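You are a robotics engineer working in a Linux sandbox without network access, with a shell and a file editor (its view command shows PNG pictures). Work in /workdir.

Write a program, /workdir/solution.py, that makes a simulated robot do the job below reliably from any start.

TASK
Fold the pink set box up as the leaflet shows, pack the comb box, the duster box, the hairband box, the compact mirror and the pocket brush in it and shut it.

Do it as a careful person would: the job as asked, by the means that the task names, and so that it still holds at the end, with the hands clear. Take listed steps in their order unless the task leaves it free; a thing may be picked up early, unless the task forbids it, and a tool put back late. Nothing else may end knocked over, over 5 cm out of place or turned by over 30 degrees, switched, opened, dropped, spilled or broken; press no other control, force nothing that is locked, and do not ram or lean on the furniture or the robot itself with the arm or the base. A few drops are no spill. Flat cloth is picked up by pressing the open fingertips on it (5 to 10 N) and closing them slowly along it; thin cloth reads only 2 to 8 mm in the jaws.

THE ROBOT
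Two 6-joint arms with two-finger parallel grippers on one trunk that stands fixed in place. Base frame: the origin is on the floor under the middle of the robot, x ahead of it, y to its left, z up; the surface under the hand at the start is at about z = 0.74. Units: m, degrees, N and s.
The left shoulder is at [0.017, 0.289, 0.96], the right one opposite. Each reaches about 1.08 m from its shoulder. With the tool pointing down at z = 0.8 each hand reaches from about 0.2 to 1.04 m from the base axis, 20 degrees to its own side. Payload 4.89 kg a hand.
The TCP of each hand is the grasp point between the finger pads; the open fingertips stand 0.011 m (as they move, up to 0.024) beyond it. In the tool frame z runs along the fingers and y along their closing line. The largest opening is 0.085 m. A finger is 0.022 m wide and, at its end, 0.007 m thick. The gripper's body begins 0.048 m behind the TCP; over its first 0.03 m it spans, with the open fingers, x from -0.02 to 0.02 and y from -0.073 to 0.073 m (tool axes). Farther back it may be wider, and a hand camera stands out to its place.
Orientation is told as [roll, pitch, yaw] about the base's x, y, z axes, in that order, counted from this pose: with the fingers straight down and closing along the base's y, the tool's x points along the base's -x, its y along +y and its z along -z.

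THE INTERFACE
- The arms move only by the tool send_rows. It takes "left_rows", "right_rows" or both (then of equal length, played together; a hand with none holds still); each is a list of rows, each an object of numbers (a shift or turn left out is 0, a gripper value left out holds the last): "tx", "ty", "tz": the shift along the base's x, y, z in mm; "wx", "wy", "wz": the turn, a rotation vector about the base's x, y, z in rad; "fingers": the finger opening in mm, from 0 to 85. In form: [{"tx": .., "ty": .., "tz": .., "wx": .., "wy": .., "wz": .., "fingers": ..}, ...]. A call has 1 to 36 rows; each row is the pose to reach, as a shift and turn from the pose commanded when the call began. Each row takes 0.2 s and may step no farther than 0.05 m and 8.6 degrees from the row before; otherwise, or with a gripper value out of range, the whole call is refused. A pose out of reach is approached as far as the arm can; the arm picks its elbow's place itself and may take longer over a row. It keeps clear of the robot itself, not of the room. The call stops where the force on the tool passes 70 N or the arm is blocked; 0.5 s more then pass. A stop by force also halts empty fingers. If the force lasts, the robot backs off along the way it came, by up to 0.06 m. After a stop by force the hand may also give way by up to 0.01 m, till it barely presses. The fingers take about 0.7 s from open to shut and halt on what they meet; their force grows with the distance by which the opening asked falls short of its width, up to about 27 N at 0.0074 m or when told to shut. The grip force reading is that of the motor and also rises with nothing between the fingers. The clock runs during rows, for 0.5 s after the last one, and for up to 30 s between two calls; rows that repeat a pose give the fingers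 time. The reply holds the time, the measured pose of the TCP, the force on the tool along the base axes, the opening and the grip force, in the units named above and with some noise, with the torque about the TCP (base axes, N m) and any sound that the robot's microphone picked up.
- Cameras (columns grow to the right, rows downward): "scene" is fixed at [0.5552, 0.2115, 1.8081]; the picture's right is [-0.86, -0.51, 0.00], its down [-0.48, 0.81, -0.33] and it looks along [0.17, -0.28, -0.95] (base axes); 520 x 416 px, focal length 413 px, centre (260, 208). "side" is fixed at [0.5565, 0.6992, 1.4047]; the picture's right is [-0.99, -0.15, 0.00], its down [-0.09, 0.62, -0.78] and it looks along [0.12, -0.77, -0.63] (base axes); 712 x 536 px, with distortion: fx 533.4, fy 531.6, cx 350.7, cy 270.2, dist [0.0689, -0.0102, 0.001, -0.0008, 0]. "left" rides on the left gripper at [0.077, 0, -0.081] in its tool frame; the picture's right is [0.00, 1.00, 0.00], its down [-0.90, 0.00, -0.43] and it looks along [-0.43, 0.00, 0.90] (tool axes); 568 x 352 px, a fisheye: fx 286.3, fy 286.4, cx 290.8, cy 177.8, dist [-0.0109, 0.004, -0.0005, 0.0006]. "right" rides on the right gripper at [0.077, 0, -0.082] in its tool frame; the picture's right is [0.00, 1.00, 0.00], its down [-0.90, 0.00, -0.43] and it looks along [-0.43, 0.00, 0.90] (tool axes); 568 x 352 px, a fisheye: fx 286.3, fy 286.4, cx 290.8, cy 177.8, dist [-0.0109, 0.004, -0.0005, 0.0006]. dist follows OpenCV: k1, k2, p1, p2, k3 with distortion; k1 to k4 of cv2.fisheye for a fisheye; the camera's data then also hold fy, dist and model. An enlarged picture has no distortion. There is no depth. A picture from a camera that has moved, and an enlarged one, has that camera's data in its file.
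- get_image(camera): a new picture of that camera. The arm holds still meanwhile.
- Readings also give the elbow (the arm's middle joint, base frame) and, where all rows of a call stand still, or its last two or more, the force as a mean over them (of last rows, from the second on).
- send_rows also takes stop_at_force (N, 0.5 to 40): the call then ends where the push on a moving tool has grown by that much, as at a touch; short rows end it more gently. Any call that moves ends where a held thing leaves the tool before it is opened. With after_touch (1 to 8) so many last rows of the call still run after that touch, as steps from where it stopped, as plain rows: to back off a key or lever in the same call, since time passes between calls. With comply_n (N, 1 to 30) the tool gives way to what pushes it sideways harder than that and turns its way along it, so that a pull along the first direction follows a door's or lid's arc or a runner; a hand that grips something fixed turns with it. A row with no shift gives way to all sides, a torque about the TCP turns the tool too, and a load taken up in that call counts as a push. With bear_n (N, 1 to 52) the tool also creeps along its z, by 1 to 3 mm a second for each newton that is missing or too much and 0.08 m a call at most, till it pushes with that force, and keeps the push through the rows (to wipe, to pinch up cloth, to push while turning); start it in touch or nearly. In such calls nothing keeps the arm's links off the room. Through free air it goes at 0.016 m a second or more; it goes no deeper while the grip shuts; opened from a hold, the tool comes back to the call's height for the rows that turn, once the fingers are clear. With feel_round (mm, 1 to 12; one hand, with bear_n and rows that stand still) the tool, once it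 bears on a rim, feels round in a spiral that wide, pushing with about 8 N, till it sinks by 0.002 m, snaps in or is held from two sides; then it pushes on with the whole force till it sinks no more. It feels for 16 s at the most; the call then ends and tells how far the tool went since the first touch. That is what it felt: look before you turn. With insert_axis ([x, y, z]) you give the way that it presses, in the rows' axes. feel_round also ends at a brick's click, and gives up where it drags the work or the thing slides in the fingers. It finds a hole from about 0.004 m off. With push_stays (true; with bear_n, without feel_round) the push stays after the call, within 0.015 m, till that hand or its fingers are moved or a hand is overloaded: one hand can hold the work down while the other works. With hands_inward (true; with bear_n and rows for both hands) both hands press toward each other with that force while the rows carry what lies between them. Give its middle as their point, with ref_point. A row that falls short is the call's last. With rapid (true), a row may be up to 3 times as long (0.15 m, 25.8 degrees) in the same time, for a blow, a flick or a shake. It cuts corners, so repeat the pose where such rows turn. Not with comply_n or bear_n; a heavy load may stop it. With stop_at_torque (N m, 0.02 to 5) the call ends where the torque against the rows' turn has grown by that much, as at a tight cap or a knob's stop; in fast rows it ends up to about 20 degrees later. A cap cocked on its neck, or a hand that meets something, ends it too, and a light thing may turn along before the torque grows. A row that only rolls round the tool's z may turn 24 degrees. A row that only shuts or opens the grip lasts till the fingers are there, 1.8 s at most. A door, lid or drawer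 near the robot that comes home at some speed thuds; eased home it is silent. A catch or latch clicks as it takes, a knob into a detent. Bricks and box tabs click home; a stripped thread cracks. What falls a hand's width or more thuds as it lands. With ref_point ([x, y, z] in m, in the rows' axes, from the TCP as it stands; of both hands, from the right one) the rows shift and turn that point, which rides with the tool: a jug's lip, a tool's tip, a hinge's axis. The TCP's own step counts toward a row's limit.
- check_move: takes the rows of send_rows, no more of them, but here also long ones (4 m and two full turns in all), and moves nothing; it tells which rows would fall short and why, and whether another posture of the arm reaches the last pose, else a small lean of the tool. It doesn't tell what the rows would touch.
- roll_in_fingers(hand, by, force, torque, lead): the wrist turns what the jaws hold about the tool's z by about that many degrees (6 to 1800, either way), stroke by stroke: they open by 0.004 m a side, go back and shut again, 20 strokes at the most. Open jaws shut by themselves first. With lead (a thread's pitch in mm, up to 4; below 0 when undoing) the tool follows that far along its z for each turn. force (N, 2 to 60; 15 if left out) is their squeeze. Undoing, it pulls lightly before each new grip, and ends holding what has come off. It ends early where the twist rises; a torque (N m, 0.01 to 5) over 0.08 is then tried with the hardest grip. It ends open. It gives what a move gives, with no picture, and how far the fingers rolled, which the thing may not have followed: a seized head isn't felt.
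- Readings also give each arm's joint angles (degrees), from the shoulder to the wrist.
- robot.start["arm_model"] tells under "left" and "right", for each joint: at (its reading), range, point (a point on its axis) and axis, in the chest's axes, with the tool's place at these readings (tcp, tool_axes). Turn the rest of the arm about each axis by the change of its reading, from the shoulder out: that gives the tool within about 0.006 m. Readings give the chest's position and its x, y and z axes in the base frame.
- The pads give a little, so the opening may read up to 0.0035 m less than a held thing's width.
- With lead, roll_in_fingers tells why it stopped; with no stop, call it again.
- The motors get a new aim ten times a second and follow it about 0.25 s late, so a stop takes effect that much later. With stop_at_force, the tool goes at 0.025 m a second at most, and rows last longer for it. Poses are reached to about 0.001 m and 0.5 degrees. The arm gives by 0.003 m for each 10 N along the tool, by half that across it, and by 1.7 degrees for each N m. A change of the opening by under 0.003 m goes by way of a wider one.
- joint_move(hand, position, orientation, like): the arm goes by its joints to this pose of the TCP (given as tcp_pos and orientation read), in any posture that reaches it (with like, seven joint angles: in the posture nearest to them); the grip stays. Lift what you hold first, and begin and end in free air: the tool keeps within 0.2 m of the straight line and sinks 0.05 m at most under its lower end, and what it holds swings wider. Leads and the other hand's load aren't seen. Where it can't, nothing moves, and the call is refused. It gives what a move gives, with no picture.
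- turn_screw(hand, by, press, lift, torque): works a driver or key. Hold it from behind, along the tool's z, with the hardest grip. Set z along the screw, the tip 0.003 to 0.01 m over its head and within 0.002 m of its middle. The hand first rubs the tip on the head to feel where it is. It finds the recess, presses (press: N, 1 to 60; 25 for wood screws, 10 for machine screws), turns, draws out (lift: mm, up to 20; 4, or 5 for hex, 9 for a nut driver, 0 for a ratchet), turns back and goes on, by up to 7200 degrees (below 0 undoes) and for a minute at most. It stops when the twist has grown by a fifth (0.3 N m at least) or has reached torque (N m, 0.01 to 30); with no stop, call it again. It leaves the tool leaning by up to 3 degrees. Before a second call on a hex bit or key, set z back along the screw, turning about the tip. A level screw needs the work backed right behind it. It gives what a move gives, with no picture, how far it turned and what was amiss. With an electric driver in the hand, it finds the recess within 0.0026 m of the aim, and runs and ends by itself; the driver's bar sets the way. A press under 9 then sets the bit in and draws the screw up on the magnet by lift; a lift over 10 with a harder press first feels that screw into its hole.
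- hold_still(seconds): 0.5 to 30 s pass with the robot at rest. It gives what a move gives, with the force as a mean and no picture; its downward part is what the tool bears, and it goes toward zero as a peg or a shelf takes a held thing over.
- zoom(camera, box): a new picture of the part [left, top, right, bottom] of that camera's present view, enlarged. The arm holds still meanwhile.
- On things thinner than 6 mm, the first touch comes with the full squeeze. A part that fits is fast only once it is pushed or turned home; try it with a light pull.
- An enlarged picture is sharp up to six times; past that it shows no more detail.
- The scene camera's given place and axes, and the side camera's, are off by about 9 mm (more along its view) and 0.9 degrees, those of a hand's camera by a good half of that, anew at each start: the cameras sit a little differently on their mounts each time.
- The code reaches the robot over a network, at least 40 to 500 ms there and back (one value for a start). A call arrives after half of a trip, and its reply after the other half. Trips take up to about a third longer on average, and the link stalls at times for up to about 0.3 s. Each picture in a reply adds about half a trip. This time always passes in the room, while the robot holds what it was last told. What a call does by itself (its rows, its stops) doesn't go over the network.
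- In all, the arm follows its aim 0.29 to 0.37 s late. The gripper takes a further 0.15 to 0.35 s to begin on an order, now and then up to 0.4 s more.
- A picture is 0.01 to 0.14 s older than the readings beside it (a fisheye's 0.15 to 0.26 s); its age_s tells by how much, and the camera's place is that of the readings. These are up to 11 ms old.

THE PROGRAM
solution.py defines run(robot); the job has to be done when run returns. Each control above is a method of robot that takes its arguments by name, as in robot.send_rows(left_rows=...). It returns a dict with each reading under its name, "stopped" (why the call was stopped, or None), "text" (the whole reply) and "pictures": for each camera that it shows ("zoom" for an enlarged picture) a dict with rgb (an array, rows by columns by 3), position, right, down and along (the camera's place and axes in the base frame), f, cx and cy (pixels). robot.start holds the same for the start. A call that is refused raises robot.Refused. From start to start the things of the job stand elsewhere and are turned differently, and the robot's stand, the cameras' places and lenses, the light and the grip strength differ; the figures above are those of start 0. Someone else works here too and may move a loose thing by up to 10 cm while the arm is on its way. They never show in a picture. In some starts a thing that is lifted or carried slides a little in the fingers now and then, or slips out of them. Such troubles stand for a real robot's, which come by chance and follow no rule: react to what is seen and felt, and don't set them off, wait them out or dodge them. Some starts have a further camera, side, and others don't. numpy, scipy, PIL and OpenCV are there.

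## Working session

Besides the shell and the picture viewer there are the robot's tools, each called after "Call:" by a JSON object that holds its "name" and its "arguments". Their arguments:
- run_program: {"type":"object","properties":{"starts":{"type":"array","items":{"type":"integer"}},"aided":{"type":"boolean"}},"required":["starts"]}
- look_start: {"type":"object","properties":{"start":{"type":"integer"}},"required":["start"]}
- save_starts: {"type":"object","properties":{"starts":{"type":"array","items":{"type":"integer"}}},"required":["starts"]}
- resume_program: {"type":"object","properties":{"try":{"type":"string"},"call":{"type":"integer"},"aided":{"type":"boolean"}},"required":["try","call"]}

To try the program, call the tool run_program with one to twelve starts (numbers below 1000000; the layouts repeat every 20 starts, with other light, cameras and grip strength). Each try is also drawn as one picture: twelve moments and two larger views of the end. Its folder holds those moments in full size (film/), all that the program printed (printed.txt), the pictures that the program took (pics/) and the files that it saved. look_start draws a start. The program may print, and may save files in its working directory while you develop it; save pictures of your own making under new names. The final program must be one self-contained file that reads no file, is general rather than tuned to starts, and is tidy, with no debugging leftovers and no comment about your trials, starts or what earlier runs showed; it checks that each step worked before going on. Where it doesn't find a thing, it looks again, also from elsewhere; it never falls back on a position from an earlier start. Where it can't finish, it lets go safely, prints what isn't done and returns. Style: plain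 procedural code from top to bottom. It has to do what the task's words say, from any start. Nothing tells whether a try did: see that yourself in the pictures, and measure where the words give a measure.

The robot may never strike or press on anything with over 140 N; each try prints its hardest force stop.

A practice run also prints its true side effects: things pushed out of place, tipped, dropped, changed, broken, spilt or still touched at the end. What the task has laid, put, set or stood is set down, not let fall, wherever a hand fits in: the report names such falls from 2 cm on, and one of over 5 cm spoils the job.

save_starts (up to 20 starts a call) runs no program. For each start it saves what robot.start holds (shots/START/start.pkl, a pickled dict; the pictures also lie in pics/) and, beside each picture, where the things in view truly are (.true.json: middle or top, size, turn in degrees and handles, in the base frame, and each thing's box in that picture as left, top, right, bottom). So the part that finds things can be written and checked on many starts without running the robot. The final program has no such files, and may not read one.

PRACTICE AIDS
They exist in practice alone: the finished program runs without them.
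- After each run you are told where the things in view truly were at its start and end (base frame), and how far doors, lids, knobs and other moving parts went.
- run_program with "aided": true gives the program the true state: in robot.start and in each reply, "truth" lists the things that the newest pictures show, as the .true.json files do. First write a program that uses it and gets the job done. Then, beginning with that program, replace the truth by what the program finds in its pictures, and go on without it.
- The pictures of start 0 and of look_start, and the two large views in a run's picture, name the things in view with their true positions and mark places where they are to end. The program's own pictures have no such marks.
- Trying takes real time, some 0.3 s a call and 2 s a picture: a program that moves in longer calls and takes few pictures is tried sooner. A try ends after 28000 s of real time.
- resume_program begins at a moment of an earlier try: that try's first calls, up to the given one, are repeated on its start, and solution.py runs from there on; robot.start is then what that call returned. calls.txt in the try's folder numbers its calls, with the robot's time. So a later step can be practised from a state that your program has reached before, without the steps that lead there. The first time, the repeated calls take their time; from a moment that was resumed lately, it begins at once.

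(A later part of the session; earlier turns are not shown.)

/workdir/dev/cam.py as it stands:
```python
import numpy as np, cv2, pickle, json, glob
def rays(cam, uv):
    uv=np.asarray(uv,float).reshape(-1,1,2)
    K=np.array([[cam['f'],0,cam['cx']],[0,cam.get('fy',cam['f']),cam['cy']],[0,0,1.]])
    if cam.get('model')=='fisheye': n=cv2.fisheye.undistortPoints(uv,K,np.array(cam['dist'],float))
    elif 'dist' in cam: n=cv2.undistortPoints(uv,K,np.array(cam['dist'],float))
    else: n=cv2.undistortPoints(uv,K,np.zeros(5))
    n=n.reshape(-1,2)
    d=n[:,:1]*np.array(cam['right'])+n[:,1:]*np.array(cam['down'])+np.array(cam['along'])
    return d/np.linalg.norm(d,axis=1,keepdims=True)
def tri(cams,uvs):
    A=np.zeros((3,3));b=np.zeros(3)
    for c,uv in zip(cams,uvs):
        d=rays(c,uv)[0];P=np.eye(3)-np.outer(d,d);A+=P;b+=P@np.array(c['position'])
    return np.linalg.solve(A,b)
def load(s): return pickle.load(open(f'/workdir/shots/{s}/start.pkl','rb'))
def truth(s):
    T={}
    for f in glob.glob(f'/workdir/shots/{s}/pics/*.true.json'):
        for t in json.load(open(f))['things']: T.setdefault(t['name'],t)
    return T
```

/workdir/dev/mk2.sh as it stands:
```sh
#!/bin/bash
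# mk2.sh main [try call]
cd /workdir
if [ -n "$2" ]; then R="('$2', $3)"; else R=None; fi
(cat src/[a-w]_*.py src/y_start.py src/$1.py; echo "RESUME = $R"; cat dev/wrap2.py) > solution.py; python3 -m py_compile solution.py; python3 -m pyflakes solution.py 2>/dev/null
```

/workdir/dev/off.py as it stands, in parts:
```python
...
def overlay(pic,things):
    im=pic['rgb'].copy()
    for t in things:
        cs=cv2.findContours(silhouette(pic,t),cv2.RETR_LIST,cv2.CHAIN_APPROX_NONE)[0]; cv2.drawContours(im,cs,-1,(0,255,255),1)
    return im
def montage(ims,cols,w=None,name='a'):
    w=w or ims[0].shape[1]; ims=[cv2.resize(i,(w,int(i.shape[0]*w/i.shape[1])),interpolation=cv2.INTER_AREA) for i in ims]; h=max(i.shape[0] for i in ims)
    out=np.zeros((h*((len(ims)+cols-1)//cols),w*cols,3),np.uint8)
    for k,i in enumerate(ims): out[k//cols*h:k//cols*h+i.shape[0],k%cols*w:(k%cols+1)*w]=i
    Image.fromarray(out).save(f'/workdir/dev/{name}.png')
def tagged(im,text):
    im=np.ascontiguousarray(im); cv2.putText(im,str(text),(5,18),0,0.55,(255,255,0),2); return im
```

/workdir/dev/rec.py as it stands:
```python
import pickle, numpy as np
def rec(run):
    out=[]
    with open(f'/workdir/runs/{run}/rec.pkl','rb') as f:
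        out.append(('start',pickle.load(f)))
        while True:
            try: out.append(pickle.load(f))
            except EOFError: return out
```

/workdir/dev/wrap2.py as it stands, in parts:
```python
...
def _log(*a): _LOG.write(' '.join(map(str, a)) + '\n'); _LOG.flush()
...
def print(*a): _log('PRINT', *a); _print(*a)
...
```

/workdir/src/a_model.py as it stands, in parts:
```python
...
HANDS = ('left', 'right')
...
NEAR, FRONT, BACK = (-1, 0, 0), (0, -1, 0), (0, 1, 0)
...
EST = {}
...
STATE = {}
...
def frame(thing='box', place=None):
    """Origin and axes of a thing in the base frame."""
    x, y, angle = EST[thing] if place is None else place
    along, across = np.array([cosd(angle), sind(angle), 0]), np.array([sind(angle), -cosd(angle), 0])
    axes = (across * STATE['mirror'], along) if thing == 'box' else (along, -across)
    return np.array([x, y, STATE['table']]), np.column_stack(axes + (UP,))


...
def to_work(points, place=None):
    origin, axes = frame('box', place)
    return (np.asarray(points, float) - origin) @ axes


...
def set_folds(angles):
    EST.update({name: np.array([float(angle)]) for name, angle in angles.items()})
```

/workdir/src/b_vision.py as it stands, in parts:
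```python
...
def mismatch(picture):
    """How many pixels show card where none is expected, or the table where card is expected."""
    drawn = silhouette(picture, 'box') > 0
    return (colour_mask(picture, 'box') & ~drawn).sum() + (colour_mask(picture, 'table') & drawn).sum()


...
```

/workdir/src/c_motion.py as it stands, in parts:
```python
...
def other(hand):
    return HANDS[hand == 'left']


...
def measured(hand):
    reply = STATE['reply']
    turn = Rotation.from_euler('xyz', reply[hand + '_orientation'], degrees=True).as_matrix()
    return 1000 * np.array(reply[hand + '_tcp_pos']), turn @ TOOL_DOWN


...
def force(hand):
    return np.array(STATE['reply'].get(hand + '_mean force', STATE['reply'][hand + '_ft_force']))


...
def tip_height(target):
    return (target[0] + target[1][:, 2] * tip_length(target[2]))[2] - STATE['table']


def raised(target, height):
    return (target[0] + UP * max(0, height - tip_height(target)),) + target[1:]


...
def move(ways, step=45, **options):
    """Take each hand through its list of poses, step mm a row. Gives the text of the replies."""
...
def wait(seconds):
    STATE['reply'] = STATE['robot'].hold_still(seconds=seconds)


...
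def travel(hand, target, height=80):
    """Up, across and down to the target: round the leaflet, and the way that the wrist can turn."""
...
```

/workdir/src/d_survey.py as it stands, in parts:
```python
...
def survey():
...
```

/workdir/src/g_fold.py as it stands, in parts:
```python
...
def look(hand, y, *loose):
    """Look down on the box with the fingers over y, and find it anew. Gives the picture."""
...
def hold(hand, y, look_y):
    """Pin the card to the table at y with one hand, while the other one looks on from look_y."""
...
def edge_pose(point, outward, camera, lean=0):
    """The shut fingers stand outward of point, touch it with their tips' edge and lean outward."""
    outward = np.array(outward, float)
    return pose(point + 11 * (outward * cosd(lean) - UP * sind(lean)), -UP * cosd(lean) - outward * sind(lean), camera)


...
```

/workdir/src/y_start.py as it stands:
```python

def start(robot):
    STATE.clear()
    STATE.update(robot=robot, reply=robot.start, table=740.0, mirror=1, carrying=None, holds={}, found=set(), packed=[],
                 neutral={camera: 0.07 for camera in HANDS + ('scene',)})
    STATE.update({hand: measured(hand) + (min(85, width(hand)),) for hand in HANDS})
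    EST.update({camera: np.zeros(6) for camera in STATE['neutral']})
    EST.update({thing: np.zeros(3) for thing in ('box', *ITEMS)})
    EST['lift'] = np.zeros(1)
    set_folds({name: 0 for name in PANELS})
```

```bash
cd /workdir; grep -h 'passed its' runs/037_start*/log.txt | sed -e 's/stops so far: [0-9]*, the hardest at//' -e 's/: the force on the tool passed.*limit//' | cut -c1-150; python3 - <<'E'
import sys; sys.path.insert(0,'dev')
from rec import rec
import numpy as np
for r in ('037_start19','037_start33','037_start13'):
    R=rec(r)
    for k,(n,x) in enumerate(R):
        if n=='send_rows' and 'passed its' in x['text']:
            p=R[k-1][1]
            print(r,k,np.round(1000*(np.array(x['left_tcp_pos'])-p['left_tcp_pos']),1),np.round(1000*np.array(x['left_tcp_pos'])),'F',x['left_ft_force'],x.get('left_mean force'),x['left_moment'],'B',np.round(1000*(np.array(x['right_tcp_pos'])-p['right_tcp_pos']),1),x.get('right_mean force'), x['left_width'], p['left_gripper_force'], [l for l in x['text'].split('\n') if 'heard' in l])
E
```

```text
[131] run t=296.4 F(1,0,3) B(-1,1,3)  70 N stopped in row 5 (left hand) at 70 N (the readings 
[152] run t=345.2 F(-2,-0,3) B(-0,1,3)  70 N stopped in row 7 (left hand) at 70 N (the readings 
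[210] run t=477.0  70 N stopped in row 5 (left hand) at 70 N (the readings 
[42] run t=95.8 F(-18,-0,46) B(-2,0,17)  70 N stopped in row 8 (left hand) at 70 N (the readings 
[51] run t=116.3 F(-0,0,3) B(-1,0,3)  70 N stopped in row 6 (left hand) at 70 N (the readings 
[57] run t=131.7 F(1,-0,3) B(-2,1,3)  70 N stopped in row 6 (left hand) at 70 N (the readings 
[84] run t=190.9 F(-8,-2,12) B(-3,2,22)  70 N stopped in row 8 (left hand) at 70 N (the readings 
[134] run t=300.4 B(-1,2,3)  70 N stopped in row 5 (left hand) at 70 N (the readings 
[192] run t=428.8  70 N stopped in row 4 (left hand) at 70 N (the readings 
[33] run t=69.0 F(-1,0,4) B(0,1,3)  70 N stopped in row 4 (left hand) at 70 N (the readings 
[51] run t=109.0  70 N stopped in row 7 (left hand) at 70 N (the readings 
[57] run t=123.3 F(-1,1,4) B(-1,0,3)  70 N stopped in row 5 (left hand) at 70 N (the readings 
[92] run t=197.7 F(-3,2,5) B(0,0,3)  70 N stopped in row 7 (left hand) at 70 N (the readings 
[98] run t=212.5 B(-1,1,4)  70 N stopped in row 7 (left hand) at 70 N (the readings 
[118] run t=256.7 F(1,-0,3) B(-2,1,4)  70 N stopped in row 7 (left hand) at 70 N (the readings 
[100] run t=209.8  70 N stopped in row 5 (left hand) at 70 N (the readings 
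037_start19 42 [ 7.7 -3.6  0.1] [504. 103. 764.] F [-1.5, 0.2, 2.7] [-16.92, 5.99, 45.54] [0.0, 0.01, 0.06] B [ 0.7 -0.3  0.7] [-2.45, 0.5, 16.94] 0.0001 31.6 []
037_start19 51 [ 5.2 -2.1  0.1] [498. 104. 765.] F [-0.1, 0.0, 2.7] None [-0.01, -0.01, 0.0] B [ 0.3 -0.3  0.6] None 0.0001 31.1 []
037_start19 57 [ 6.9 -1.4  0.7] [499. 105. 765.] F [0.8, 0.2, 2.7] None [0.01, -0.04, -0.01] B [ 0.5 -0.2  0.8] None 0.0001 31.2 []
037_start19 84 [ 9.2 -3.4 -0.3] [500. 104. 764.] F [0.1, 0.1, 2.0] [-6.67, 3.94, 12.49] [0.01, 0.01, 0.02] B [0.2 0.  0.5] [-3.73, -1.07, 22.45] 0.0001 30.8 []
037_start19 134 [ 4.5 -2.1  0.2] [500. 106. 765.] F [0.8, 0.0, 1.3] None [-0.01, -0.01, -0.05] B [0.  0.  0.5] None 0.0001 31.8 []
037_start19 192 [ 2.5 -0.5 -0.1] [500. 106. 764.] F [2.0, -1.4, 1.8] None [-0.01, -0.05, -0.02] B [0.  0.  0.5] None 0.0001 31.5 []
037_start33 33 [ 2.7 -1.3  0. ] [514. 177. 764.] F [-1.2, 0.4, 4.5] None [-0.03, -0.02, 0.02] B [0.1 0.1 0.5] None 0.0 29.3 []
037_start33 51 [ 6.5 -3.1 -0.1] [516. 176. 764.] F [-0.6, -0.5, 0.7] None [0.0, 0.04, -0.02] B [0.1 0.  0.5] None 0.0 30.1 []
037_start33 57 [ 3.9 -2.1  0.1] [516. 177. 764.] F [-1.3, -0.4, 3.7] None [-0.01, 0.03, -0.01] B [0.  0.1 0.4] None 0.0 30.1 []
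037_start33 92 [ 7.5 -3.5 -0.1] [520. 178. 764.] F [-3.4, -0.4, 4.6] None [0.03, 0.08, 0.02] B [ 0.1 -0.1  0.5] None 0.0 29.5 []
037_start33 98 [ 6.4 -4.1  0.2] [520. 176. 764.] F [-0.6, 0.7, 2.4] None [0.0, 0.0, 0.02] B [0.7 0.2 0.5] None 0.0 30.1 []
037_start33 118 [ 5.9 -2.1  0.2] [521. 177. 764.] F [1.0, -0.4, 3.3] None [0.01, -0.03, -0.02] B [ 0.7 -0.1  0.5] None 0.0 29.6 []
037_start13 131 [ 4.8 -0.7  0. ] [517. 178. 764.] F [1.0, -1.0, 2.8] None [0.01, 0.01, 0.0] B [0.  0.  0.4] None 0.0 19.4 []
037_start13 152 [ 7.8 -3.1  0. ] [522. 178. 764.] F [-1.9, 1.3, 2.9] None [0.09, 0.11, 0.0] B [ 0.  -0.2  0.5] None 0.0 19.7 []
037_start13 210 [ 5.  -2.5 -0.1] [523. 176. 764.] F [1.1, -0.7, 1.7] None [-0.06, -0.01, 0.0] B [-0.2  0.   0.5] None 0.0 19.2 []
```

```bash
cd /workdir; grep -ho 'hardest at [0-9]* N' runs/*/log.txt | sort | uniq -c; cat > src/x_catch.py <<'E'


def run(robot):
    start(robot)
    survey()
    hand = STATE['front']
    out = np.array([-1.0, 0, 0])
    def at(v, radius, lift, y=0):
        p = np.array([-106 - radius, -60 + y, lift + 1.5], float)
        t = edge_pose(p, out, NEAR, 4)
        return t[:2] + (4 if v == 'E' else 0,)
    res = {}
    V = 'AFSGHE'
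    for k in range(78):
        v = V[k % 6]
        try:
            if k % 12 == 0 and other(hand) in STATE['holds']:
                look(hand, -90)
            hold(other(hand), 70, -90)
            L = 52.3
            y0 = -12 * (v == 'H')
            d = -1.5 if v == 'G' else -3
            way = [at(v, L + 6, lift, y0) for lift in (8, 1, 1, d + 0.5)]
            move({hand: (travel(hand, at(v, L + 6, 40, y0)) if tip_height(STATE[hand]) > 30 else []) + way})
            p0 = to_work(measured(hand)[0])
            tag = ''
            if v == 'S':
                move({hand: [at(v, L - 8, d)]}, step=1, stop_at_force=9)
                tag = 's' * bool(STATE['reply']['stopped'])
                STATE[hand] = measured(hand) + (0,)
                wait(0.5)
            else:
                move({hand: [at(v, L - 4, d, -y0 / 2)] * 3}, step={'F': 1, 'H': 4}.get(v, 2))
            f = frame()[1].T @ force(hand)
            res.setdefault(v, []).append(f'{tag}{-f[0]:.0f}/{f[2]:.0f}/{(to_work(measured(hand)[0]) - p0)[0]:.0f}')
            if v == 'S':
                move({hand: [raised(STATE[hand], 10)]}); STATE[hand] = measured(hand) + (0,)
            move({hand: [at(v, L + 6, 1), at(v, L + 6, 10)]})
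        except Failed as e:
            res.setdefault(v, []).append('SPIKE' if '70 N' in str(e) or 'limit' in str(e) else 'X')
            STATE['holds'].clear()
            move({h: [raised(STATE[h], 50)] for h in HANDS})
    for v in res: _log('RES', v, *res[v])
E
dev/mk2.sh x_catch
```

```text
   1074 hardest at 70 N
     35 hardest at 71 N
    109 hardest at 74 N
     51 hardest at 75 N
     35 hardest at 77 N
     35 hardest at 78 N
     61 hardest at 79 N
     35 hardest at 80 N
     41 hardest at 81 N
      3 hardest at 83 N
     61 hardest at 84 N
     29 hardest at 92 N
     28 hardest at 95 N
```

Call:
{"name": "run_program", "arguments": {"starts": [13,33,19,39,59], "aided": true}}

```text
start 13: the program ran to its end; ended at 619 s after 310 calls; force stops 5, the hardest at 70 N; side effects: travel box is still touched; picture: runs/038_start13/film.png
truly, at the start (base frame, m): pink set box middle [0.645, 0.051, 0.741], turned 155.0 degrees; comb box middle [0.604, -0.418, 0.748], turned -58.0 degrees; pink set box inside top [0.645, 0.05, 0.742], turned 155.0 degrees; duster box middle [0.776, -0.229, 0.753], turned 15.0 degrees; hairband box middle [0.781, -0.34, 0.751], turned -4.0 degrees; compact mirror middle [0.55, 0.295, 0.748], turned -37.0 degrees; pocket brush middle [0.932, 0.34, 0.752], turned -95.0 degrees; pink set box right front ear middle [0.574, 0.208, 0.741], turned to -0.0 degrees (shut 90.0, open 0.0); pink set box right side middle [0.526, 0.107, 0.741], turned to 0.0 degrees (shut 90.0, open 0.0); pink set box lid flap middle [0.508, -0.239, 0.741], turned to 0.0 degrees (shut 90.0, open 0.0); pink set box left lid wing middle [0.662, -0.202, 0.741], turned to 0.0 degrees (shut 90.0, open 0.0); pink set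 box lid middle [0.552, -0.146, 0.741], turned to 0.0 degrees (shut 90.0, open 0.0); pink set box front wall middle [0.693, 0.151, 0.741], turned to -0.0 degrees (shut 90.0, open 0.0); pink set box right back ear middle [0.479, 0.008, 0.741], turned to 0.0 degrees (shut 90.0, open 0.0); pink set box wall top middle [0.705, 0.176, 0.741], turned to -0.0 degrees (shut 90.0, open 0.0); pink set box inner wall middle [0.717, 0.202, 0.741], turned to -0.0 degrees (shut 90.0, open 0.0)
truly, at the end (base frame, m): pink set box middle [0.667, 0.036, 0.741], turned 149.0 degrees; comb box middle [0.604, -0.418, 0.748], turned -58.0 degrees; pink set box inside top [0.667, 0.035, 0.742], turned 149.0 degrees; duster box middle [0.776, -0.229, 0.753], turned 15.0 degrees; hairband box middle [0.781, -0.34, 0.751], turned -4.0 degrees; compact mirror middle [0.55, 0.295, 0.748], turned -37.0 degrees; pocket brush middle [0.932, 0.34, 0.752], turned -95.0 degrees; pink set box back wall middle [0.611, -0.06, 0.741], turned to 0.0 degrees (shut 90.0, open 0.0); pink set box right front ear middle [0.611, 0.199, 0.741], turned to 0.0 degrees (shut 90.0, open 0.0); pink set box right side middle [0.554, 0.103, 0.741], turned to 0.0 degrees (shut 90.0, open 0.0); pink set box right back ear middle [0.498, 0.008, 0.741], turned to 0.3 degrees (shut 90.0, open 0.0); pink set box left back ear middle [0.725, -0.126, 0.741], turned to 0.2 degrees (shut 90.0, open 0.0); pink set box lid middle [0.556, -0.152, 0.741], turned to -0.0 degrees (shut 90.0, open 0.0); pink set box left side middle [0.781, -0.032, 0.741], turned to 0.1 degrees (shut 90.0, open 0.0); pink set box right lid wing middle [0.448, -0.092, 0.741], turned to -0.0 degrees (shut 90.0, open 0.0); pink set box front wall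 middle [0.724, 0.131, 0.741], turned to 0.0 degrees (shut 90.0, open 0.0)
truly, parts that move: pink set box right front ear turns from 90 (shut) to 0 (open) degrees: -0 at the start, -0 to -0 on the way, 0 at the end; pink set box right side turns from 90 (shut) to 0 (open) degrees: 0 at the start, 0 to 0.4 on the way, 0 at the end; pink set box lid flap turns from 90 (shut) to 0 (open) degrees: 0 at the start, 0 to 0 on the way, 0 at the end; pink set box left lid wing turns from 90 (shut) to 0 (open) degrees: 0 at the start, 0 to 0 on the way, 0 at the end; pink set box lid turns from 90 (shut) to 0 (open) degrees: 0 at the start, -0.1 to 0 on the way, -0 at the end; pink set box front wall turns from 90 (shut) to 0 (open) degrees: -0 at the start, -0 to -0 on the way, 0 at the end; pink set box right back ear turns from 90 (shut) to 0 (open) degrees: 0 at the start, 0 to 0.3 on the way, 0.3 at the end; pink set box wall top turns from 90 (shut) to 0 (open) degrees: -0 at the start, -0 to -0 on the way, -0 at the end

start 33: the program ran to its end; ended at 561 s after 308 calls; force stops 5, the hardest at 70 N; side effects: travel box is still touched; picture: runs/038_start33/film.png
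truly, at the start (base frame, m): pink set box middle [0.645, 0.051, 0.741], turned 155.0 degrees; comb box middle [0.604, -0.418, 0.748], turned -58.0 degrees; pink set box inside top [0.645, 0.05, 0.742], turned 155.0 degrees; duster box middle [0.776, -0.229, 0.753], turned 15.0 degrees; hairband box middle [0.781, -0.34, 0.751], turned -4.0 degrees; compact mirror middle [0.55, 0.295, 0.748], turned -37.0 degrees; pocket brush middle [0.932, 0.34, 0.752], turned -95.0 degrees; pink set box left lid wing middle [0.662, -0.202, 0.741], turned to 0.0 degrees (shut 90.0, open 0.0); pink set box lid flap middle [0.508, -0.239, 0.741], turned to 0.0 degrees (shut 90.0, open 0.0); pink set box inner wall middle [0.717, 0.202, 0.741], turned to -0.0 degrees (shut 90.0, open 0.0); pink set box wall top middle [0.705, 0.176, 0.741], turned to -0.0 degrees (shut 90.0, open 0.0); pink set box lid middle [0.552, -0.146, 0.741], turned to 0.0 degrees (shut 90.0, open 0.0); pink set box left back ear middle [0.717, -0.105, 0.741], turned to 0.0 degrees (shut 90.0, open 0.0); pink set box front wall middle [0.693, 0.151, 0.741], turned to -0.0 degrees (shut 90.0, open 0.0); pink set box right front ear middle [0.574, 0.208, 0.741], turned to -0.0 degrees (shut 90.0, open 0.0); pink set box back wall middle [0.598, -0.049, 0.741], turned to -0.0 degrees (shut 90.0, open 0.0)
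truly, at the end (base frame, m): pink set box middle [0.662, 0.038, 0.741], turned 151.0 degrees; comb box middle [0.604, -0.418, 0.748], turned -58.0 degrees; pink set box inside top [0.662, 0.037, 0.742], turned 151.0 degrees; duster box middle [0.776, -0.229, 0.753], turned 15.0 degrees; hairband box middle [0.781, -0.34, 0.751], turned -4.0 degrees; compact mirror middle [0.55, 0.295, 0.748], turned -37.0 degrees; pocket brush middle [0.932, 0.34, 0.752], turned -95.0 degrees; pink set box back wall middle [0.608, -0.058, 0.741], turned to 0.0 degrees (shut 90.0, open 0.0); pink set box right front ear middle [0.602, 0.2, 0.741], turned to 0.0 degrees (shut 90.0, open 0.0); pink set box right side middle [0.547, 0.103, 0.741], turned to 0.0 degrees (shut 90.0, open 0.0); pink set box right back ear middle [0.494, 0.007, 0.741], turned to 0.1 degrees (shut 90.0, open 0.0); pink set box left back ear middle [0.723, -0.122, 0.741], turned to 0.1 degrees (shut 90.0, open 0.0); pink set box lid middle [0.555, -0.151, 0.741], turned to -0.0 degrees (shut 90.0, open 0.0); pink set box left side middle [0.777, -0.027, 0.741], turned to 0.1 degrees (shut 90.0, open 0.0); pink set box front wall middle [0.717, 0.135, 0.741], turned to 0.0 degrees (shut 90.0, open 0.0); pink set box right lid wing middle [0.446, -0.094, 0.741], turned to -0.0 degrees (shut 90.0, open 0.0)
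truly, parts that move: pink set box left lid wing turns from 90 (shut) to 0 (open) degrees: 0 at the start, 0 to 0 on the way, 0 at the end; pink set box lid flap turns from 90 (shut) to 0 (open) degrees: 0 at the start, 0 to 0 on the way, 0 at the end; pink set box inner wall turns from 90 (shut) to 0 (open) degrees: -0 at the start, -0 to -0 on the way, -0 at the end; pink set box wall top turns from 90 (shut) to 0 (open) degrees: -0 at the start, -0 to -0 on the way, -0 at the end; pink set box lid turns from 90 (shut) to 0 (open) degrees: 0 at the start, -0.1 to 0 on the way, -0 at the end; pink set box left back ear turns from 90 (shut) to 0 (open) degrees: 0 at the start, 0 to 0.1 on the way, 0.1 at the end; pink set box front wall turns from 90 (shut) to 0 (open) degrees: -0 at the start, -0 to -0 on the way, 0 at the end; pink set box right front ear turns from 90 (shut) to 0 (open) degrees: -0 at the start, -0 to -0 on the way, 0 at the end

start 19: the program ran to its end; ended at 574 s after 301 calls; force stops 1, the hardest at 70 N; side effects: travel box is still touched; picture: runs/038_start19/film.png
truly, at the start (base frame, m): pink set box middle [0.637, -0.007, 0.741], turned 161.0 degrees; comb box middle [0.483, -0.323, 0.75], turned 76.0 degrees; pink set box inside top [0.637, -0.008, 0.742], turned 161.0 degrees; duster box middle [0.861, -0.296, 0.753], turned -124.0 degrees; hairband box middle [0.686, -0.383, 0.751], turned 170.0 degrees; compact mirror middle [0.614, 0.354, 0.748], turned -129.0 degrees; pocket brush middle [0.834, 0.357, 0.752], turned 129.0 degrees; pink set box inner wall middle [0.691, 0.151, 0.741], turned to -0.0 degrees (shut 90.0, open 0.0); pink set box lid middle [0.567, -0.213, 0.741], turned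 to -0.0 degrees (shut 90.0, open 0.0); pink set box wall top middle [0.682, 0.125, 0.741], turned to -0.0 degrees (shut 90.0, open 0.0); pink set box left lid wing middle [0.682, -0.256, 0.741], turned to 0.0 degrees (shut 90.0, open 0.0); pink set box lid flap middle [0.534, -0.311, 0.741], turned to -0.0 degrees (shut 90.0, open 0.0); pink set box front wall middle [0.673, 0.098, 0.741], turned to -0.0 degrees (shut 90.0, open 0.0); pink set box right front ear middle [0.549, 0.141, 0.741], turned to -0.0 degrees (shut 90.0, open 0.0); pink set box back wall middle [0.602, -0.112, 0.741], turned to -0.0 degrees (shut 90.0, open 0.0); pink set box left back ear middle [0.726, -0.154, 0.741], turned to 0.0 degrees (shut 90.0, open 0.0)
truly, at the end (base frame, m): pink set box middle [0.658, -0.022, 0.741], turned 159.0 degrees; comb box middle [0.492, -0.334, 0.75], turned 69.0 degrees; pink set box inside top [0.657, -0.024, 0.742], turned 159.0 degrees; duster box middle [0.861, -0.296, 0.753], turned -124.0 degrees; hairband box middle [0.686, -0.383, 0.751], turned 170.0 degrees; compact mirror middle [0.614, 0.354, 0.748], turned -129.0 degrees; pocket brush middle [0.834, 0.357, 0.752], turned 129.0 degrees; pink set box back wall middle [0.619, -0.126, 0.741], turned to 0.0 degrees (shut 90.0, open 0.0); pink set box right front ear middle [0.574, 0.129, 0.741], turned to 0.0 degrees (shut 90.0, open 0.0); pink set box right side middle [0.534, 0.024, 0.741], turned to 0.2 degrees (shut 90.0, open 0.0); pink set box right back ear middle [0.496, -0.079, 0.741], turned to 0.1 degrees (shut 90.0, open 0.0); pink set box lid middle [0.581, -0.226, 0.741], turned to 0.0 degrees (shut 90.0, open 0.0); pink set box left back ear middle [0.742, -0.172, 0.741], turned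 to 0.1 degrees (shut 90.0, open 0.0); pink set box left side middle [0.781, -0.069, 0.741], turned to 0.0 degrees (shut 90.0, open 0.0); pink set box front wall middle [0.697, 0.081, 0.741], turned to 0.0 degrees (shut 90.0, open 0.0); pink set box right lid wing middle [0.464, -0.186, 0.741], turned to 0.0 degrees (shut 90.0, open 0.0)
truly, parts that move: pink set box inner wall turns from 90 (shut) to 0 (open) degrees: -0 at the start, -0 to -0 on the way, -0 at the end; pink set box lid turns from 90 (shut) to 0 (open) degrees: -0 at the start, -0.1 to -0 on the way, 0 at the end; pink set box wall top turns from 90 (shut) to 0 (open) degrees: -0 at the start, -0 to -0 on the way, -0 at the end; pink set box left lid wing turns from 90 (shut) to 0 (open) degrees: 0 at the start, 0 to 0 on the way, 0 at the end; pink set box lid flap turns from 90 (shut) to 0 (open) degrees: -0 at the start, -0 to -0 on the way, -0 at the end; pink set box front wall turns from 90 (shut) to 0 (open) degrees: -0 at the start, -0 to -0 on the way, 0 at the end; pink set box right front ear turns from 90 (shut) to 0 (open) degrees: -0 at the start, -0 to -0 on the way, 0 at the end; pink set box back wall turns from 90 (shut) to 0 (open) degrees: -0 at the start, -0 to 0.1 on the way, 0 at the end

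start 39: the program ran to its end; ended at 522 s after 306 calls; force stops 1, the hardest at 70 N; side effects: travel box is still touched; picture: runs/038_start39/film.png
truly, at the start (base frame, m): pink set box middle [0.637, -0.007, 0.741], turned 161.0 degrees; comb box middle [0.483, -0.323, 0.75], turned 76.0 degrees; pink set box inside top [0.637, -0.008, 0.742], turned 161.0 degrees; duster box middle [0.861, -0.296, 0.753], turned -124.0 degrees; hairband box middle [0.686, -0.383, 0.751], turned 170.0 degrees; compact mirror middle [0.614, 0.354, 0.748], turned -129.0 degrees; pocket brush middle [0.834, 0.357, 0.752], turned 129.0 degrees; pink set box left lid wing middle [0.682, -0.256, 0.741], turned to 0.0 degrees (shut 90.0, open 0.0); pink set box lid flap middle [0.534, -0.311, 0.741], turned to -0.0 degrees (shut 90.0, open 0.0); pink set box lid middle [0.567, -0.213, 0.741], turned to -0.0 degrees (shut 90.0, open 0.0); pink set box left back ear middle [0.726, -0.154, 0.741], turned to 0.0 degrees (shut 90.0, open 0.0); pink set box inner wall middle [0.691, 0.151, 0.741], turned to -0.0 degrees (shut 90.0, open 0.0); pink set box right front ear middle [0.549, 0.141, 0.741], turned to -0.0 degrees (shut 90.0, open 0.0); pink set box wall top middle [0.682, 0.125, 0.741], turned to -0.0 degrees (shut 90.0, open 0.0); pink set box front wall middle [0.673, 0.098, 0.741], turned to -0.0 degrees (shut 90.0, open 0.0); pink set box back wall middle [0.602, -0.112, 0.741], turned to -0.0 degrees (shut 90.0, open 0.0)
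truly, at the end (base frame, m): pink set box middle [0.659, -0.025, 0.741], turned 160.0 degrees; comb box middle [0.497, -0.338, 0.75], turned 69.0 degrees; pink set box inside top [0.658, -0.026, 0.742], turned 160.0 degrees; duster box middle [0.861, -0.296, 0.753], turned -124.0 degrees; hairband box middle [0.686, -0.383, 0.751], turned 170.0 degrees; compact mirror middle [0.614, 0.354, 0.748], turned -129.0 degrees; pocket brush middle [0.834, 0.357, 0.752], turned 129.0 degrees; pink set box back wall middle [0.621, -0.129, 0.741], turned to 0.0 degrees (shut 90.0, open 0.0); pink set box right front ear middle [0.572, 0.125, 0.741], turned to 0.0 degrees (shut 90.0, open 0.0); pink set box right side middle [0.534, 0.02, 0.741], turned to 0.2 degrees (shut 90.0, open 0.0); pink set box right back ear middle [0.497, -0.084, 0.741], turned to 0.1 degrees (shut 90.0, open 0.0); pink set box left back ear middle [0.745, -0.173, 0.741], turned to 0.1 degrees (shut 90.0, open 0.0); pink set box lid middle [0.585, -0.23, 0.741], turned to 0.0 degrees (shut 90.0, open 0.0); pink set box left side middle [0.783, -0.07, 0.741], turned to 0.0 degrees (shut 90.0, open 0.0); pink set box front wall middle [0.696, 0.079, 0.741], turned to 0.0 degrees (shut 90.0, open 0.0); pink set box right lid wing middle [0.468, -0.192, 0.741], turned to 0.0 degrees (shut 90.0, open 0.0)
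truly, parts that move: pink set box left lid wing turns from 90 (shut) to 0 (open) degrees: 0 at the start, 0 to 0 on the way, 0 at the end; pink set box lid flap turns from 90 (shut) to 0 (open) degrees: -0 at the start, -0 to -0 on the way, -0 at the end; pink set box lid turns from 90 (shut) to 0 (open) degrees: -0 at the start, -0.1 to -0 on the way, 0 at the end; pink set box left back ear turns from 90 (shut) to 0 (open) degrees: 0 at the start, 0 to 0.1 on the way, 0.1 at the end; pink set box inner wall turns from 90 (shut) to 0 (open) degrees: -0 at the start, -0 to -0 on the way, -0 at the end; pink set box right front ear turns from 90 (shut) to 0 (open) degrees: -0 at the start, -0 to -0 on the way, 0 at the end; pink set box wall top turns from 90 (shut) to 0 (open) degrees: -0 at the start, -0 to -0 on the way, -0 at the end; pink set box front wall turns from 90 (shut) to 0 (open) degrees: -0 at the start, -0 to -0 on the way, 0 at the end

start 59: the program ran to its end; ended at 529 s after 297 calls; force stops 0; side effects: travel box is still touched; picture: runs/038_start59/film.png
truly, at the start (base frame, m): pink set box middle [0.637, -0.007, 0.741], turned 161.0 degrees; comb box middle [0.483, -0.323, 0.75], turned 76.0 degrees; pink set box inside top [0.637, -0.008, 0.742], turned 161.0 degrees; duster box middle [0.861, -0.296, 0.753], turned -124.0 degrees; hairband box middle [0.686, -0.383, 0.751], turned 170.0 degrees; compact mirror middle [0.614, 0.354, 0.748], turned -129.0 degrees; pocket brush middle [0.834, 0.357, 0.752], turned 129.0 degrees; pink set box left lid wing middle [0.682, -0.256, 0.741], turned to 0.0 degrees (shut 90.0, open 0.0); pink set box lid flap middle [0.534, -0.311, 0.741], turned to -0.0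 degrees (shut 90.0, open 0.0); pink set box lid middle [0.567, -0.213, 0.741], turned to -0.0 degrees (shut 90.0, open 0.0); pink set box inner wall middle [0.691, 0.151, 0.741], turned to -0.0 degrees (shut 90.0, open 0.0); pink set box wall top middle [0.682, 0.125, 0.741], turned to -0.0 degrees (shut 90.0, open 0.0); pink set box left back ear middle [0.726, -0.154, 0.741], turned to 0.0 degrees (shut 90.0, open 0.0); pink set box front wall middle [0.673, 0.098, 0.741], turned to -0.0 degrees (shut 90.0, open 0.0); pink set box back wall middle [0.602, -0.112, 0.741], turned to -0.0 degrees (shut 90.0, open 0.0); pink set box right lid wing middle [0.449, -0.177, 0.741], turned to 0.0 degrees (shut 90.0, open 0.0)
truly, at the end (base frame, m): pink set box middle [0.656, -0.021, 0.741], turned 160.0 degrees; comb box middle [0.493, -0.334, 0.75], turned 70.0 degrees; pink set box inside top [0.655, -0.022, 0.742], turned 160.0 degrees; duster box middle [0.861, -0.296, 0.753], turned -124.0 degrees; hairband box middle [0.686, -0.383, 0.751], turned 170.0 degrees; compact mirror middle [0.614, 0.354, 0.748], turned -129.0 degrees; pocket brush middle [0.834, 0.357, 0.752], turned 129.0 degrees; pink set box back wall middle [0.618, -0.125, 0.741], turned to 0.0 degrees (shut 90.0, open 0.0); pink set box right front ear middle [0.57, 0.129, 0.741], turned to 0.0 degrees (shut 90.0, open 0.0); pink set box right side middle [0.531, 0.024, 0.741], turned to 0.2 degrees (shut 90.0, open 0.0); pink set box right back ear middle [0.494, -0.079, 0.741], turned to 0.0 degrees (shut 90.0, open 0.0); pink set box lid middle [0.581, -0.226, 0.741], turned to 0.0 degrees (shut 90.0, open 0.0); pink set box left back ear middle [0.741, -0.17, 0.741], turned to 0.0 degrees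 (shut 90.0, open 0.0); pink set box left side middle [0.78, -0.066, 0.741], turned to 0.0 degrees (shut 90.0, open 0.0); pink set box front wall middle [0.694, 0.083, 0.741], turned to -0.0 degrees (shut 90.0, open 0.0); pink set box right lid wing middle [0.464, -0.187, 0.741], turned to 0.0 degrees (shut 90.0, open 0.0)
truly, parts that move: pink set box left lid wing turns from 90 (shut) to 0 (open) degrees: 0 at the start, 0 to 0 on the way, 0 at the end; pink set box lid flap turns from 90 (shut) to 0 (open) degrees: -0 at the start, -0 to -0 on the way, -0 at the end; pink set box lid turns from 90 (shut) to 0 (open) degrees: -0 at the start, -0.1 to -0 on the way, 0 at the end; pink set box inner wall turns from 90 (shut) to 0 (open) degrees: -0 at the start, -0 to -0 on the way, -0 at the end; pink set box wall top turns from 90 (shut) to 0 (open) degrees: -0 at the start, -0 to -0 on the way, -0 at the end; pink set box left back ear turns from 90 (shut) to 0 (open) degrees: 0 at the start, 0 to 0.1 on the way, 0 at the end; pink set box front wall turns from 90 (shut) to 0 (open) degrees: -0 at the start, -0 to -0 on the way, -0 at the end; pink set box back wall turns from 90 (shut) to 0 (open) degrees: -0 at the start, -0 to 0.1 on the way, 0 at the end
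```

```bash
cd /workdir; for v in A F S G H E; do for d in runs/038_start*; do grep "RES $v" $d/log.txt | cut -c5-; done; done
```

```text
A 11/8/6 4/7/9 11/11/8 10/14/8 SPIKE 13/13/7 10/10/9 7/10/9 10/13/6 8/10/9 SPIKE 5/7/8 8/11/9
A 12/11/6 7/10/8 4/7/9 5/7/9 6/8/9 5/8/9 12/10/6 8/11/9 10/10/9 7/10/9 7/8/8 6/7/9 9/8/8
A 8/10/7 9/10/8 8/11/7 SPIKE SPIKE 9/11/8 8/7/8 3/7/9 7/10/8 8/10/8 9/10/7 6/7/9 8/10/9
A 12/14/7 9/11/8 4/8/10 6/8/9 9/8/7 7/8/8 10/10/7 SPIKE 12/11/6 5/7/9 7/10/7 8/10/10 9/8/9
A 14/11/6 6/8/8 7/9/9 7/10/8 8/9/7 7/8/8 11/11/8 5/7/9 9/9/7 8/9/9 9/9/8 6/6/9 9/8/8
F 9/5/9 9/11/9 9/10/9 8/11/8 7/7/8 14/11/7 5/7/7 SPIKE 8/10/7 6/7/9 12/11/7 5/4/9 6/8/8
F 14/14/7 8/10/8 7/8/9 5/8/8 7/8/8 5/8/9 10/12/6 6/8/8 8/10/8 8/10/8 6/7/8 5/7/8 7/8/8
F 9/10/9 7/10/9 8/11/7 8/8/8 8/10/7 SPIKE 6/7/9 8/10/10 7/10/8 7/10/9 10/10/7 5/7/9 7/7/8
F 12/11/6 7/11/9 9/10/8 7/8/7 8/8/7 5/7/9 8/10/7 11/10/7 12/11/8 6/7/9 10/11/7 8/10/9 8/8/7
F 12/11/7 7/8/8 8/11/8 9/10/7 8/10/8 5/8/8 9/10/7 8/10/8 8/10/8 7/9/9 8/9/7 5/6/8 9/10/8
S s-2/3/2 s-2/3/2 s2/6/2 s1/5/1 s1/5/1 s2/8/2 s1/5/1 s-2/5/2 s-1/4/2 s1/5/2 s2/8/1 s-2/3/4 s1/5/1
S s2/5/2 s1/5/1 s0/5/2 s-0/3/2 s2/5/2 s1/5/1 s-0/0/3 s1/3/3 s-1/8/3 s-2/7/3 s-1/5/2 s1/5/2 s1/5/1
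S s1/5/2 s1/5/3 s1/7/2 s1/5/1 s-1/5/2 s1/6/1 s1/5/1 s2/5/1 s0/6/2 s1/5/1 s0/7/2 s0/3/1 s-1/3/2
S s0/5/2 s-1/5/2 s-1/7/2 s1/3/1 s-1/5/2 s1/5/1 s2/5/0 s1/5/2 s-1/6/3 s-1/3/2 s1/5/2 s1/5/1 s1/5/2
S s2/7/2 s-2/4/2 s-2/5/1 s1/5/1 s-2/5/2 s0/3/2 s2/6/2 s1/5/2 s0/5/2 s2/7/2 s-2/5/2 s-2/2/3 s2/5/1
G 7/7/8 6/11/10 4/5/9 4/6/9 1/0/10 3/2/7 5/6/9 7/7/8 5/4/9 5/7/10 6/4/8 2/4/10 5/8/9
G 7/5/7 2/3/9 0/2/10 0/0/10 6/5/9 3/4/9 8/5/7 6/4/8 3/3/9 3/2/9 3/2/9 1/3/9 6/5/8
G 7/7/8 5/7/9 0/1/10 5/4/9 5/4/8 3/1/9 4/4/8 2/3/9 2/3/10 2/4/9 9/8/7 5/6/9 2/4/10
G 7/5/8 3/4/10 0/1/10 1/3/10 5/5/6 3/4/9 3/3/10 10/7/8 6/4/8 5/4/9 8/8/7 3/4/9 5/4/7
G 5/4/9 3/4/9 2/4/9 3/4/9 5/4/8 6/7/8 6/5/8 3/4/9 6/7/8 4/4/9 5/3/9 2/3/9 6/5/8
H 6/9/7 6/12/9 6/10/9 3/6/8 3/4/7 7/7/9 5/8/10 4/10/9 4/8/8 4/9/8 5/5/10 4/8/8 5/9/9
H 9/10/9 4/8/10 4/8/10 4/8/9 4/8/7 5/10/9 8/8/9 4/9/9 6/10/9 4/9/10 4/7/10 3/7/10 8/10/8
H 7/12/8 5/10/9 5/7/9 5/9/8 8/10/10 4/7/9 4/6/9 4/6/10 3/6/10 2/6/10 5/6/9 4/7/9 3/7/9
H 7/11/8 6/10/9 4/8/8 5/8/10 6/8/9 5/8/9 6/10/9 8/10/8 4/5/9 5/8/8 7/10/9 6/10/8 6/8/10
H 4/7/9 4/7/9 3/8/10 4/8/9 5/8/8 5/11/9 7/10/9 5/9/9 7/10/9 6/9/9 5/7/9 4/10/10 6/8/8
E 6/10/9 SPIKE 7/11/8 6/8/9 SPIKE 4/7/8 8/10/9 7/10/9 7/9/7 11/13/6 3/4/10 8/11/7 8/11/8
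E 8/10/7 7/10/8 7/8/8 6/7/9 5/8/8 SPIKE 8/10/9 9/10/9 8/10/9 5/7/9 9/10/8 7/9/8 8/10/8
E 9/10/8 5/8/10 4/6/9 SPIKE 9/12/8 6/8/9 8/10/8 5/9/10 9/10/8 SPIKE 6/7/9 8/10/8 6/7/8
E 5/7/9 6/7/8 5/8/9 5/7/10 6/8/9 7/10/9 8/10/8 6/9/7 4/7/9 5/7/9 9/11/8 8/10/9 6/8/8
E 7/8/9 7/10/8 9/11/7 8/11/8 7/8/9 7/10/9 7/10/9 8/10/8 9/12/8 8/10/8 5/6/8 5/9/9 7/9/7
```

```bash
cd /workdir; grep -n -B14 -m1 'PRINT' runs/036_start22/log.txt | cut -c1-170; grep -h -A1 'set_down pic' runs/036_start*/log.txt | grep '>' | cut -c1-110; cat dev/t14.py
```

```text
266-[199] pick_up t=439.1 
267-[200] pick_up t=441.6 
268-[201] pick_up t=443.4 w=39.8 
269-[202] carry t=448.9 w=39.8 
270-[203] pack pic left 
271-   > slide [ 3.  -0.4 -0. ] err=(-0.9,0.4,0.7)
272-   > box True sup=0.93 [553. -56. -98.] err=(-0.3,-0.1,-0.05)
273-[204] set_down t=450.3 w=39.8 
274-[205] set_down t=454.5 w=39.8 stopped in row 18 (left hand): the force on the tool changed by as much as was asked; the  Nbe=85
275-[206] let_go t=456.0 Nbe=83
276-[207] set_down t=458.0 
277-[208] set_down pic left 
278-   > search pocket brush sup=0.41 [533. -97.  12.] err=(25.6,-7.1,22.1)
279-   > pocket brush sup=0.41 [533. -97.  12.] err=(25.6,-7.1,22.1)
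280:PRINT pack: the pocket brush does not lie in the box
   > hairband box sup=0.96 [ 640. -472.  -41.] err=(0.4,0.7,-0.5)
   > comb box sup=0.93 [ 465. -503.   27.] err=(0.8,-0.1,-0.1)
   > duster box sup=0.95 [ 587. -498.  -29.] err=(0.7,-0.1,0.3)
   > comb box sup=0.94 [516. -50.  -8.] err=(2.5,0.4,0.4)
   > duster box sup=0.90 [518.  -6.  -8.] err=(1.6,-0.5,-0.1)
   > hairband box sup=0.86 [606. -22.  82.] err=(0.8,-0.3,0.1)
   > compact mirror sup=0.95 [ 595. -101.  -98.] err=(1.9,0.7,0.0)
   > search pocket brush sup=0.41 [533. -97.  12.] err=(25.6,-7.1,22.1)
   > pocket brush sup=0.89 [627. 276. 138.] err=(1.7,-0.0,2.6)
   > comb box sup=0.94 [ 611. -174. -166.] err=(-1.7,0.1,0.4)
   > duster box sup=0.89 [ 624. -219.   14.] err=(5.8,1.4,0.1)
   > hairband box sup=0.86 [ 705. -192.  104.] err=(0.3,-0.1,0.3)
   > compact mirror sup=0.96 [ 686. -120.  -79.] err=(1.5,0.8,-0.0)
   > pocket brush sup=0.87 [ 597. -136. -164.] err=(-1.4,1.3,3.2)
   > duster box sup=0.91 [ 470. -445.  -84.] err=(-4.4,-0.9,1.1)
   > hairband box sup=0.96 [ 591. -498.  -73.] err=(0.6,0.9,0.2)
   > duster box sup=0.97 [ 877. -410.   15.] err=(0.5,-0.3,0.1)
   > comb box sup=0.96 [602.  63. -14.] err=(1.7,-0.1,0.3)
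   > duster box sup=0.91 [614. 108. -14.] err=(3.4,-1.2,0.5)
   > hairband box sup=0.89 [698.  79.  76.] err=(1.5,-0.4,-0.0)
   > compact mirror sup=0.96 [ 675.    8. -100.] err=(1.2,-0.9,0.0)
   > pocket brush sup=0.85 [588.  20. -14.] err=(-0.7,-2.1,0.6)
   > duster box sup=0.93 [ 478. -507.  -41.] err=(1.4,0.2,-0.3)
   > comb box sup=0.95 [566. -66.   5.] err=(1.7,0.3,-0.5)
   > duster box sup=0.92 [560. -18.   6.] err=(3.0,-0.2,1.5)
   > hairband box sup=0.88 [647. -17.  96.] err=(1.2,0.7,0.7)
   > compact mirror sup=0.96 [655. -90. -86.] err=(0.5,0.3,-0.0)
   > pocket brush sup=0.82 [ 565. -108.    5.] err=(-3.0,0.3,-2.4)
   > comb box sup=0.95 [ 876. -443.  -40.] err=(0.1,0.5,0.3)
   > compact mirror sup=0.97 [588. 303.  -5.] err=(-0.8,-1.2,0.0)
   > pocket brush sup=0.90 [753. 292. 169.] err=(1.6,1.1,3.0)
   > comb box sup=0.96 [ 485. -453.   77.] err=(1.3,-1.0,0.7)
   > hairband box sup=0.99 [ 726. -433.  -10.] err=(0.7,0.2,0.3)
exec(open('/workdir/dev/off.py').read())
ims=[]
for a in sys.argv[1:]:
    s,i=a.split(':'); i=int(i); Rr=rec(s); pic=at(Rr,i); h=pic['camera']; STATE['reply']=Rr[i-1][1]; p,A=measured(h); T=dict(_T)
    n=min((n for n in ITEMS if n in T),key=lambda n:np.linalg.norm(np.array(T[n]['centre'])*1000-p))
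    tr=np.array(T[n]['centre'])*1000; yaw=T[n]['yaw']
    if n=='pocket brush' and (p-tr)@[cosd(yaw),sind(yaw),0]<0: yaw+=180
    EST[n]=np.append(tr[:2],yaw); EST['lift']=np.array([max(0,tr[2]-740-ITEMS[n][0][2]/2)])
    im=overlay(pic,[n]); cs=cv2.findContours(colour_mask(pic,n).astype(np.uint8),cv2.RETR_LIST,cv2.CHAIN_APPROX_NONE)[0]; cv2.drawContours(im,cs,-1,(255,255,0),1)
    ims.append(tagged(im,a))
montage(ims,2)
```

```bash
cd /workdir; python3 dev/t14.py 036_start22:208 036_start22:203 036_start36:$(grep 'set_down pic' runs/036_start36/log.txt | tail -1 | tr -dc '0-9') 036_start33:$(grep 'set_down pic' runs/036_start33/log.txt | tail -1 | tr -dc '0-9')
```

```text
(no output)
```

View /workdir/dev/a.png

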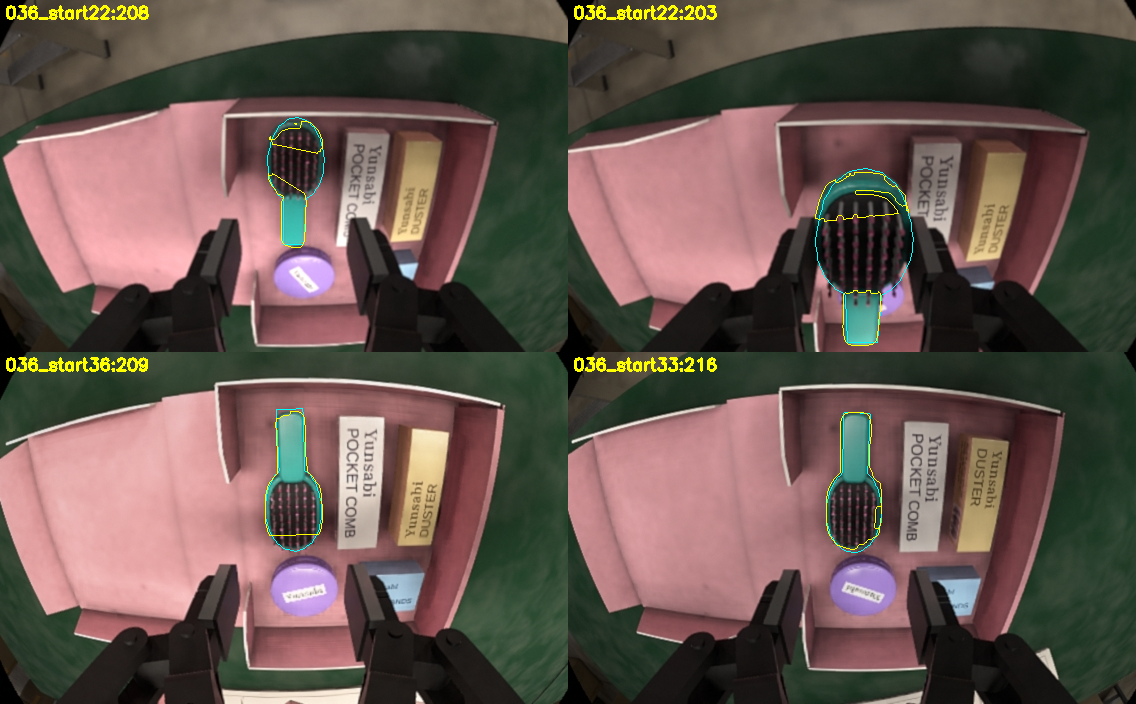

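```bash
cd /workdir; grep -n 'raise_lid pic\|shut_lid pic' runs/036_start{25,33,36}/log.txt | cut -d: -f1,3 | tr '\n' ' '; cat dev/t8.py; cat > dev/t17.py <<'E'
exec(open('/workdir/dev/off.py').read())
import re
ims=[]
for r in ('036_start25','036_start33','036_start36'):
    Rr=rec(r); L=open(f'/workdir/runs/{r}/log.txt').read()
    ids=[int(x) for x in re.findall(r'\[(\d+)\] (?:raise_lid|shut_lid) pic',L)]
    for i in (ids[0],ids[2]):
        pic=at(Rr,i); ims.append(tagged(overlay(pic,['box']),f'{r}:{i}'))
        name='back wall' if i==ids[0] else 'lid'
        b=EST[name][0]; out=[]
        for a in (range(0,45,5) if name=='back wall' else range(80,100,2)):
            set_folds({name:a}); out.append((a,mismatch(pic)))
        print(r,name,_T.get('pink set box '+name,{}).get('now'),out)
montage(ims,2)
E
python3 dev/t17.py
```

```text
runs/036_start25/log.txt:[217] raise_lid pic left  runs/036_start25/log.txt:[223] shut_lid pic right  runs/036_start25/log.txt:[236] shut_lid pic left  runs/036_start33/log.txt:[226] raise_lid pic right  runs/036_start33/log.txt:[232] shut_lid pic left  runs/036_start33/log.txt:[245] shut_lid pic right  runs/036_start36/log.txt:[219] raise_lid pic right  runs/036_start36/log.txt:[225] shut_lid pic left  runs/036_start36/log.txt:[238] shut_lid pic right  exec(open('/workdir/dev/off.py').read())
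# usage: run:call ...
ims=[]
for a in sys.argv[2:]:
    r,i=a.split(':'); Rr=rec(r); pic=at(Rr,int(i)); im=overlay(pic,['box'])
    ims.append(tagged(im,a))
montage(ims,int(sys.argv[1]))
036_start25 back wall None [(0, np.int64(16343)), (5, np.int64(13401)), (10, np.int64(10021)), (15, np.int64(6991)), (20, np.int64(8694)), (25, np.int64(13290)), (30, np.int64(15756)), (35, np.int64(16200)), (40, np.int64(16164))]
036_start25 lid 94.3 [(80, np.int64(8533)), (82, np.int64(8382)), (84, np.int64(8207)), (86, np.int64(7975)), (88, np.int64(7587)), (90, np.int64(7050)), (92, np.int64(6872)), (94, np.int64(6872)), (96, np.int64(6872)), (98, np.int64(6872))]
036_start33 back wall None [(0, np.int64(15548)), (5, np.int64(12932)), (10, np.int64(11578)), (15, np.int64(9345)), (20, np.int64(10530)), (25, np.int64(15266)), (30, np.int64(17502)), (35, np.int64(19092)), (40, np.int64(19216))]
036_start33 lid 94.3 [(80, np.int64(14451)), (82, np.int64(13973)), (84, np.int64(13414)), (86, np.int64(12808)), (88, np.int64(12198)), (90, np.int64(11657)), (92, np.int64(11540)), (94, np.int64(11540)), (96, np.int64(11540)), (98, np.int64(11540))]
036_start36 back wall None [(0, np.int64(16180)), (5, np.int64(13199)), (10, np.int64(10700)), (15, np.int64(8187)), (20, np.int64(6277)), (25, np.int64(10828)), (30, np.int64(13355)), (35, np.int64(14906)), (40, np.int64(15156))]
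036_start36 lid 94.3 [(80, np.int64(8133)), (82, np.int64(7862)), (84, np.int64(7502)), (86, np.int64(7086)), (88, np.int64(6620)), (90, np.int64(6158)), (92, np.int64(6032)), (94, np.int64(6032)), (96, np.int64(6032)), (98, np.int64(6032))]
```

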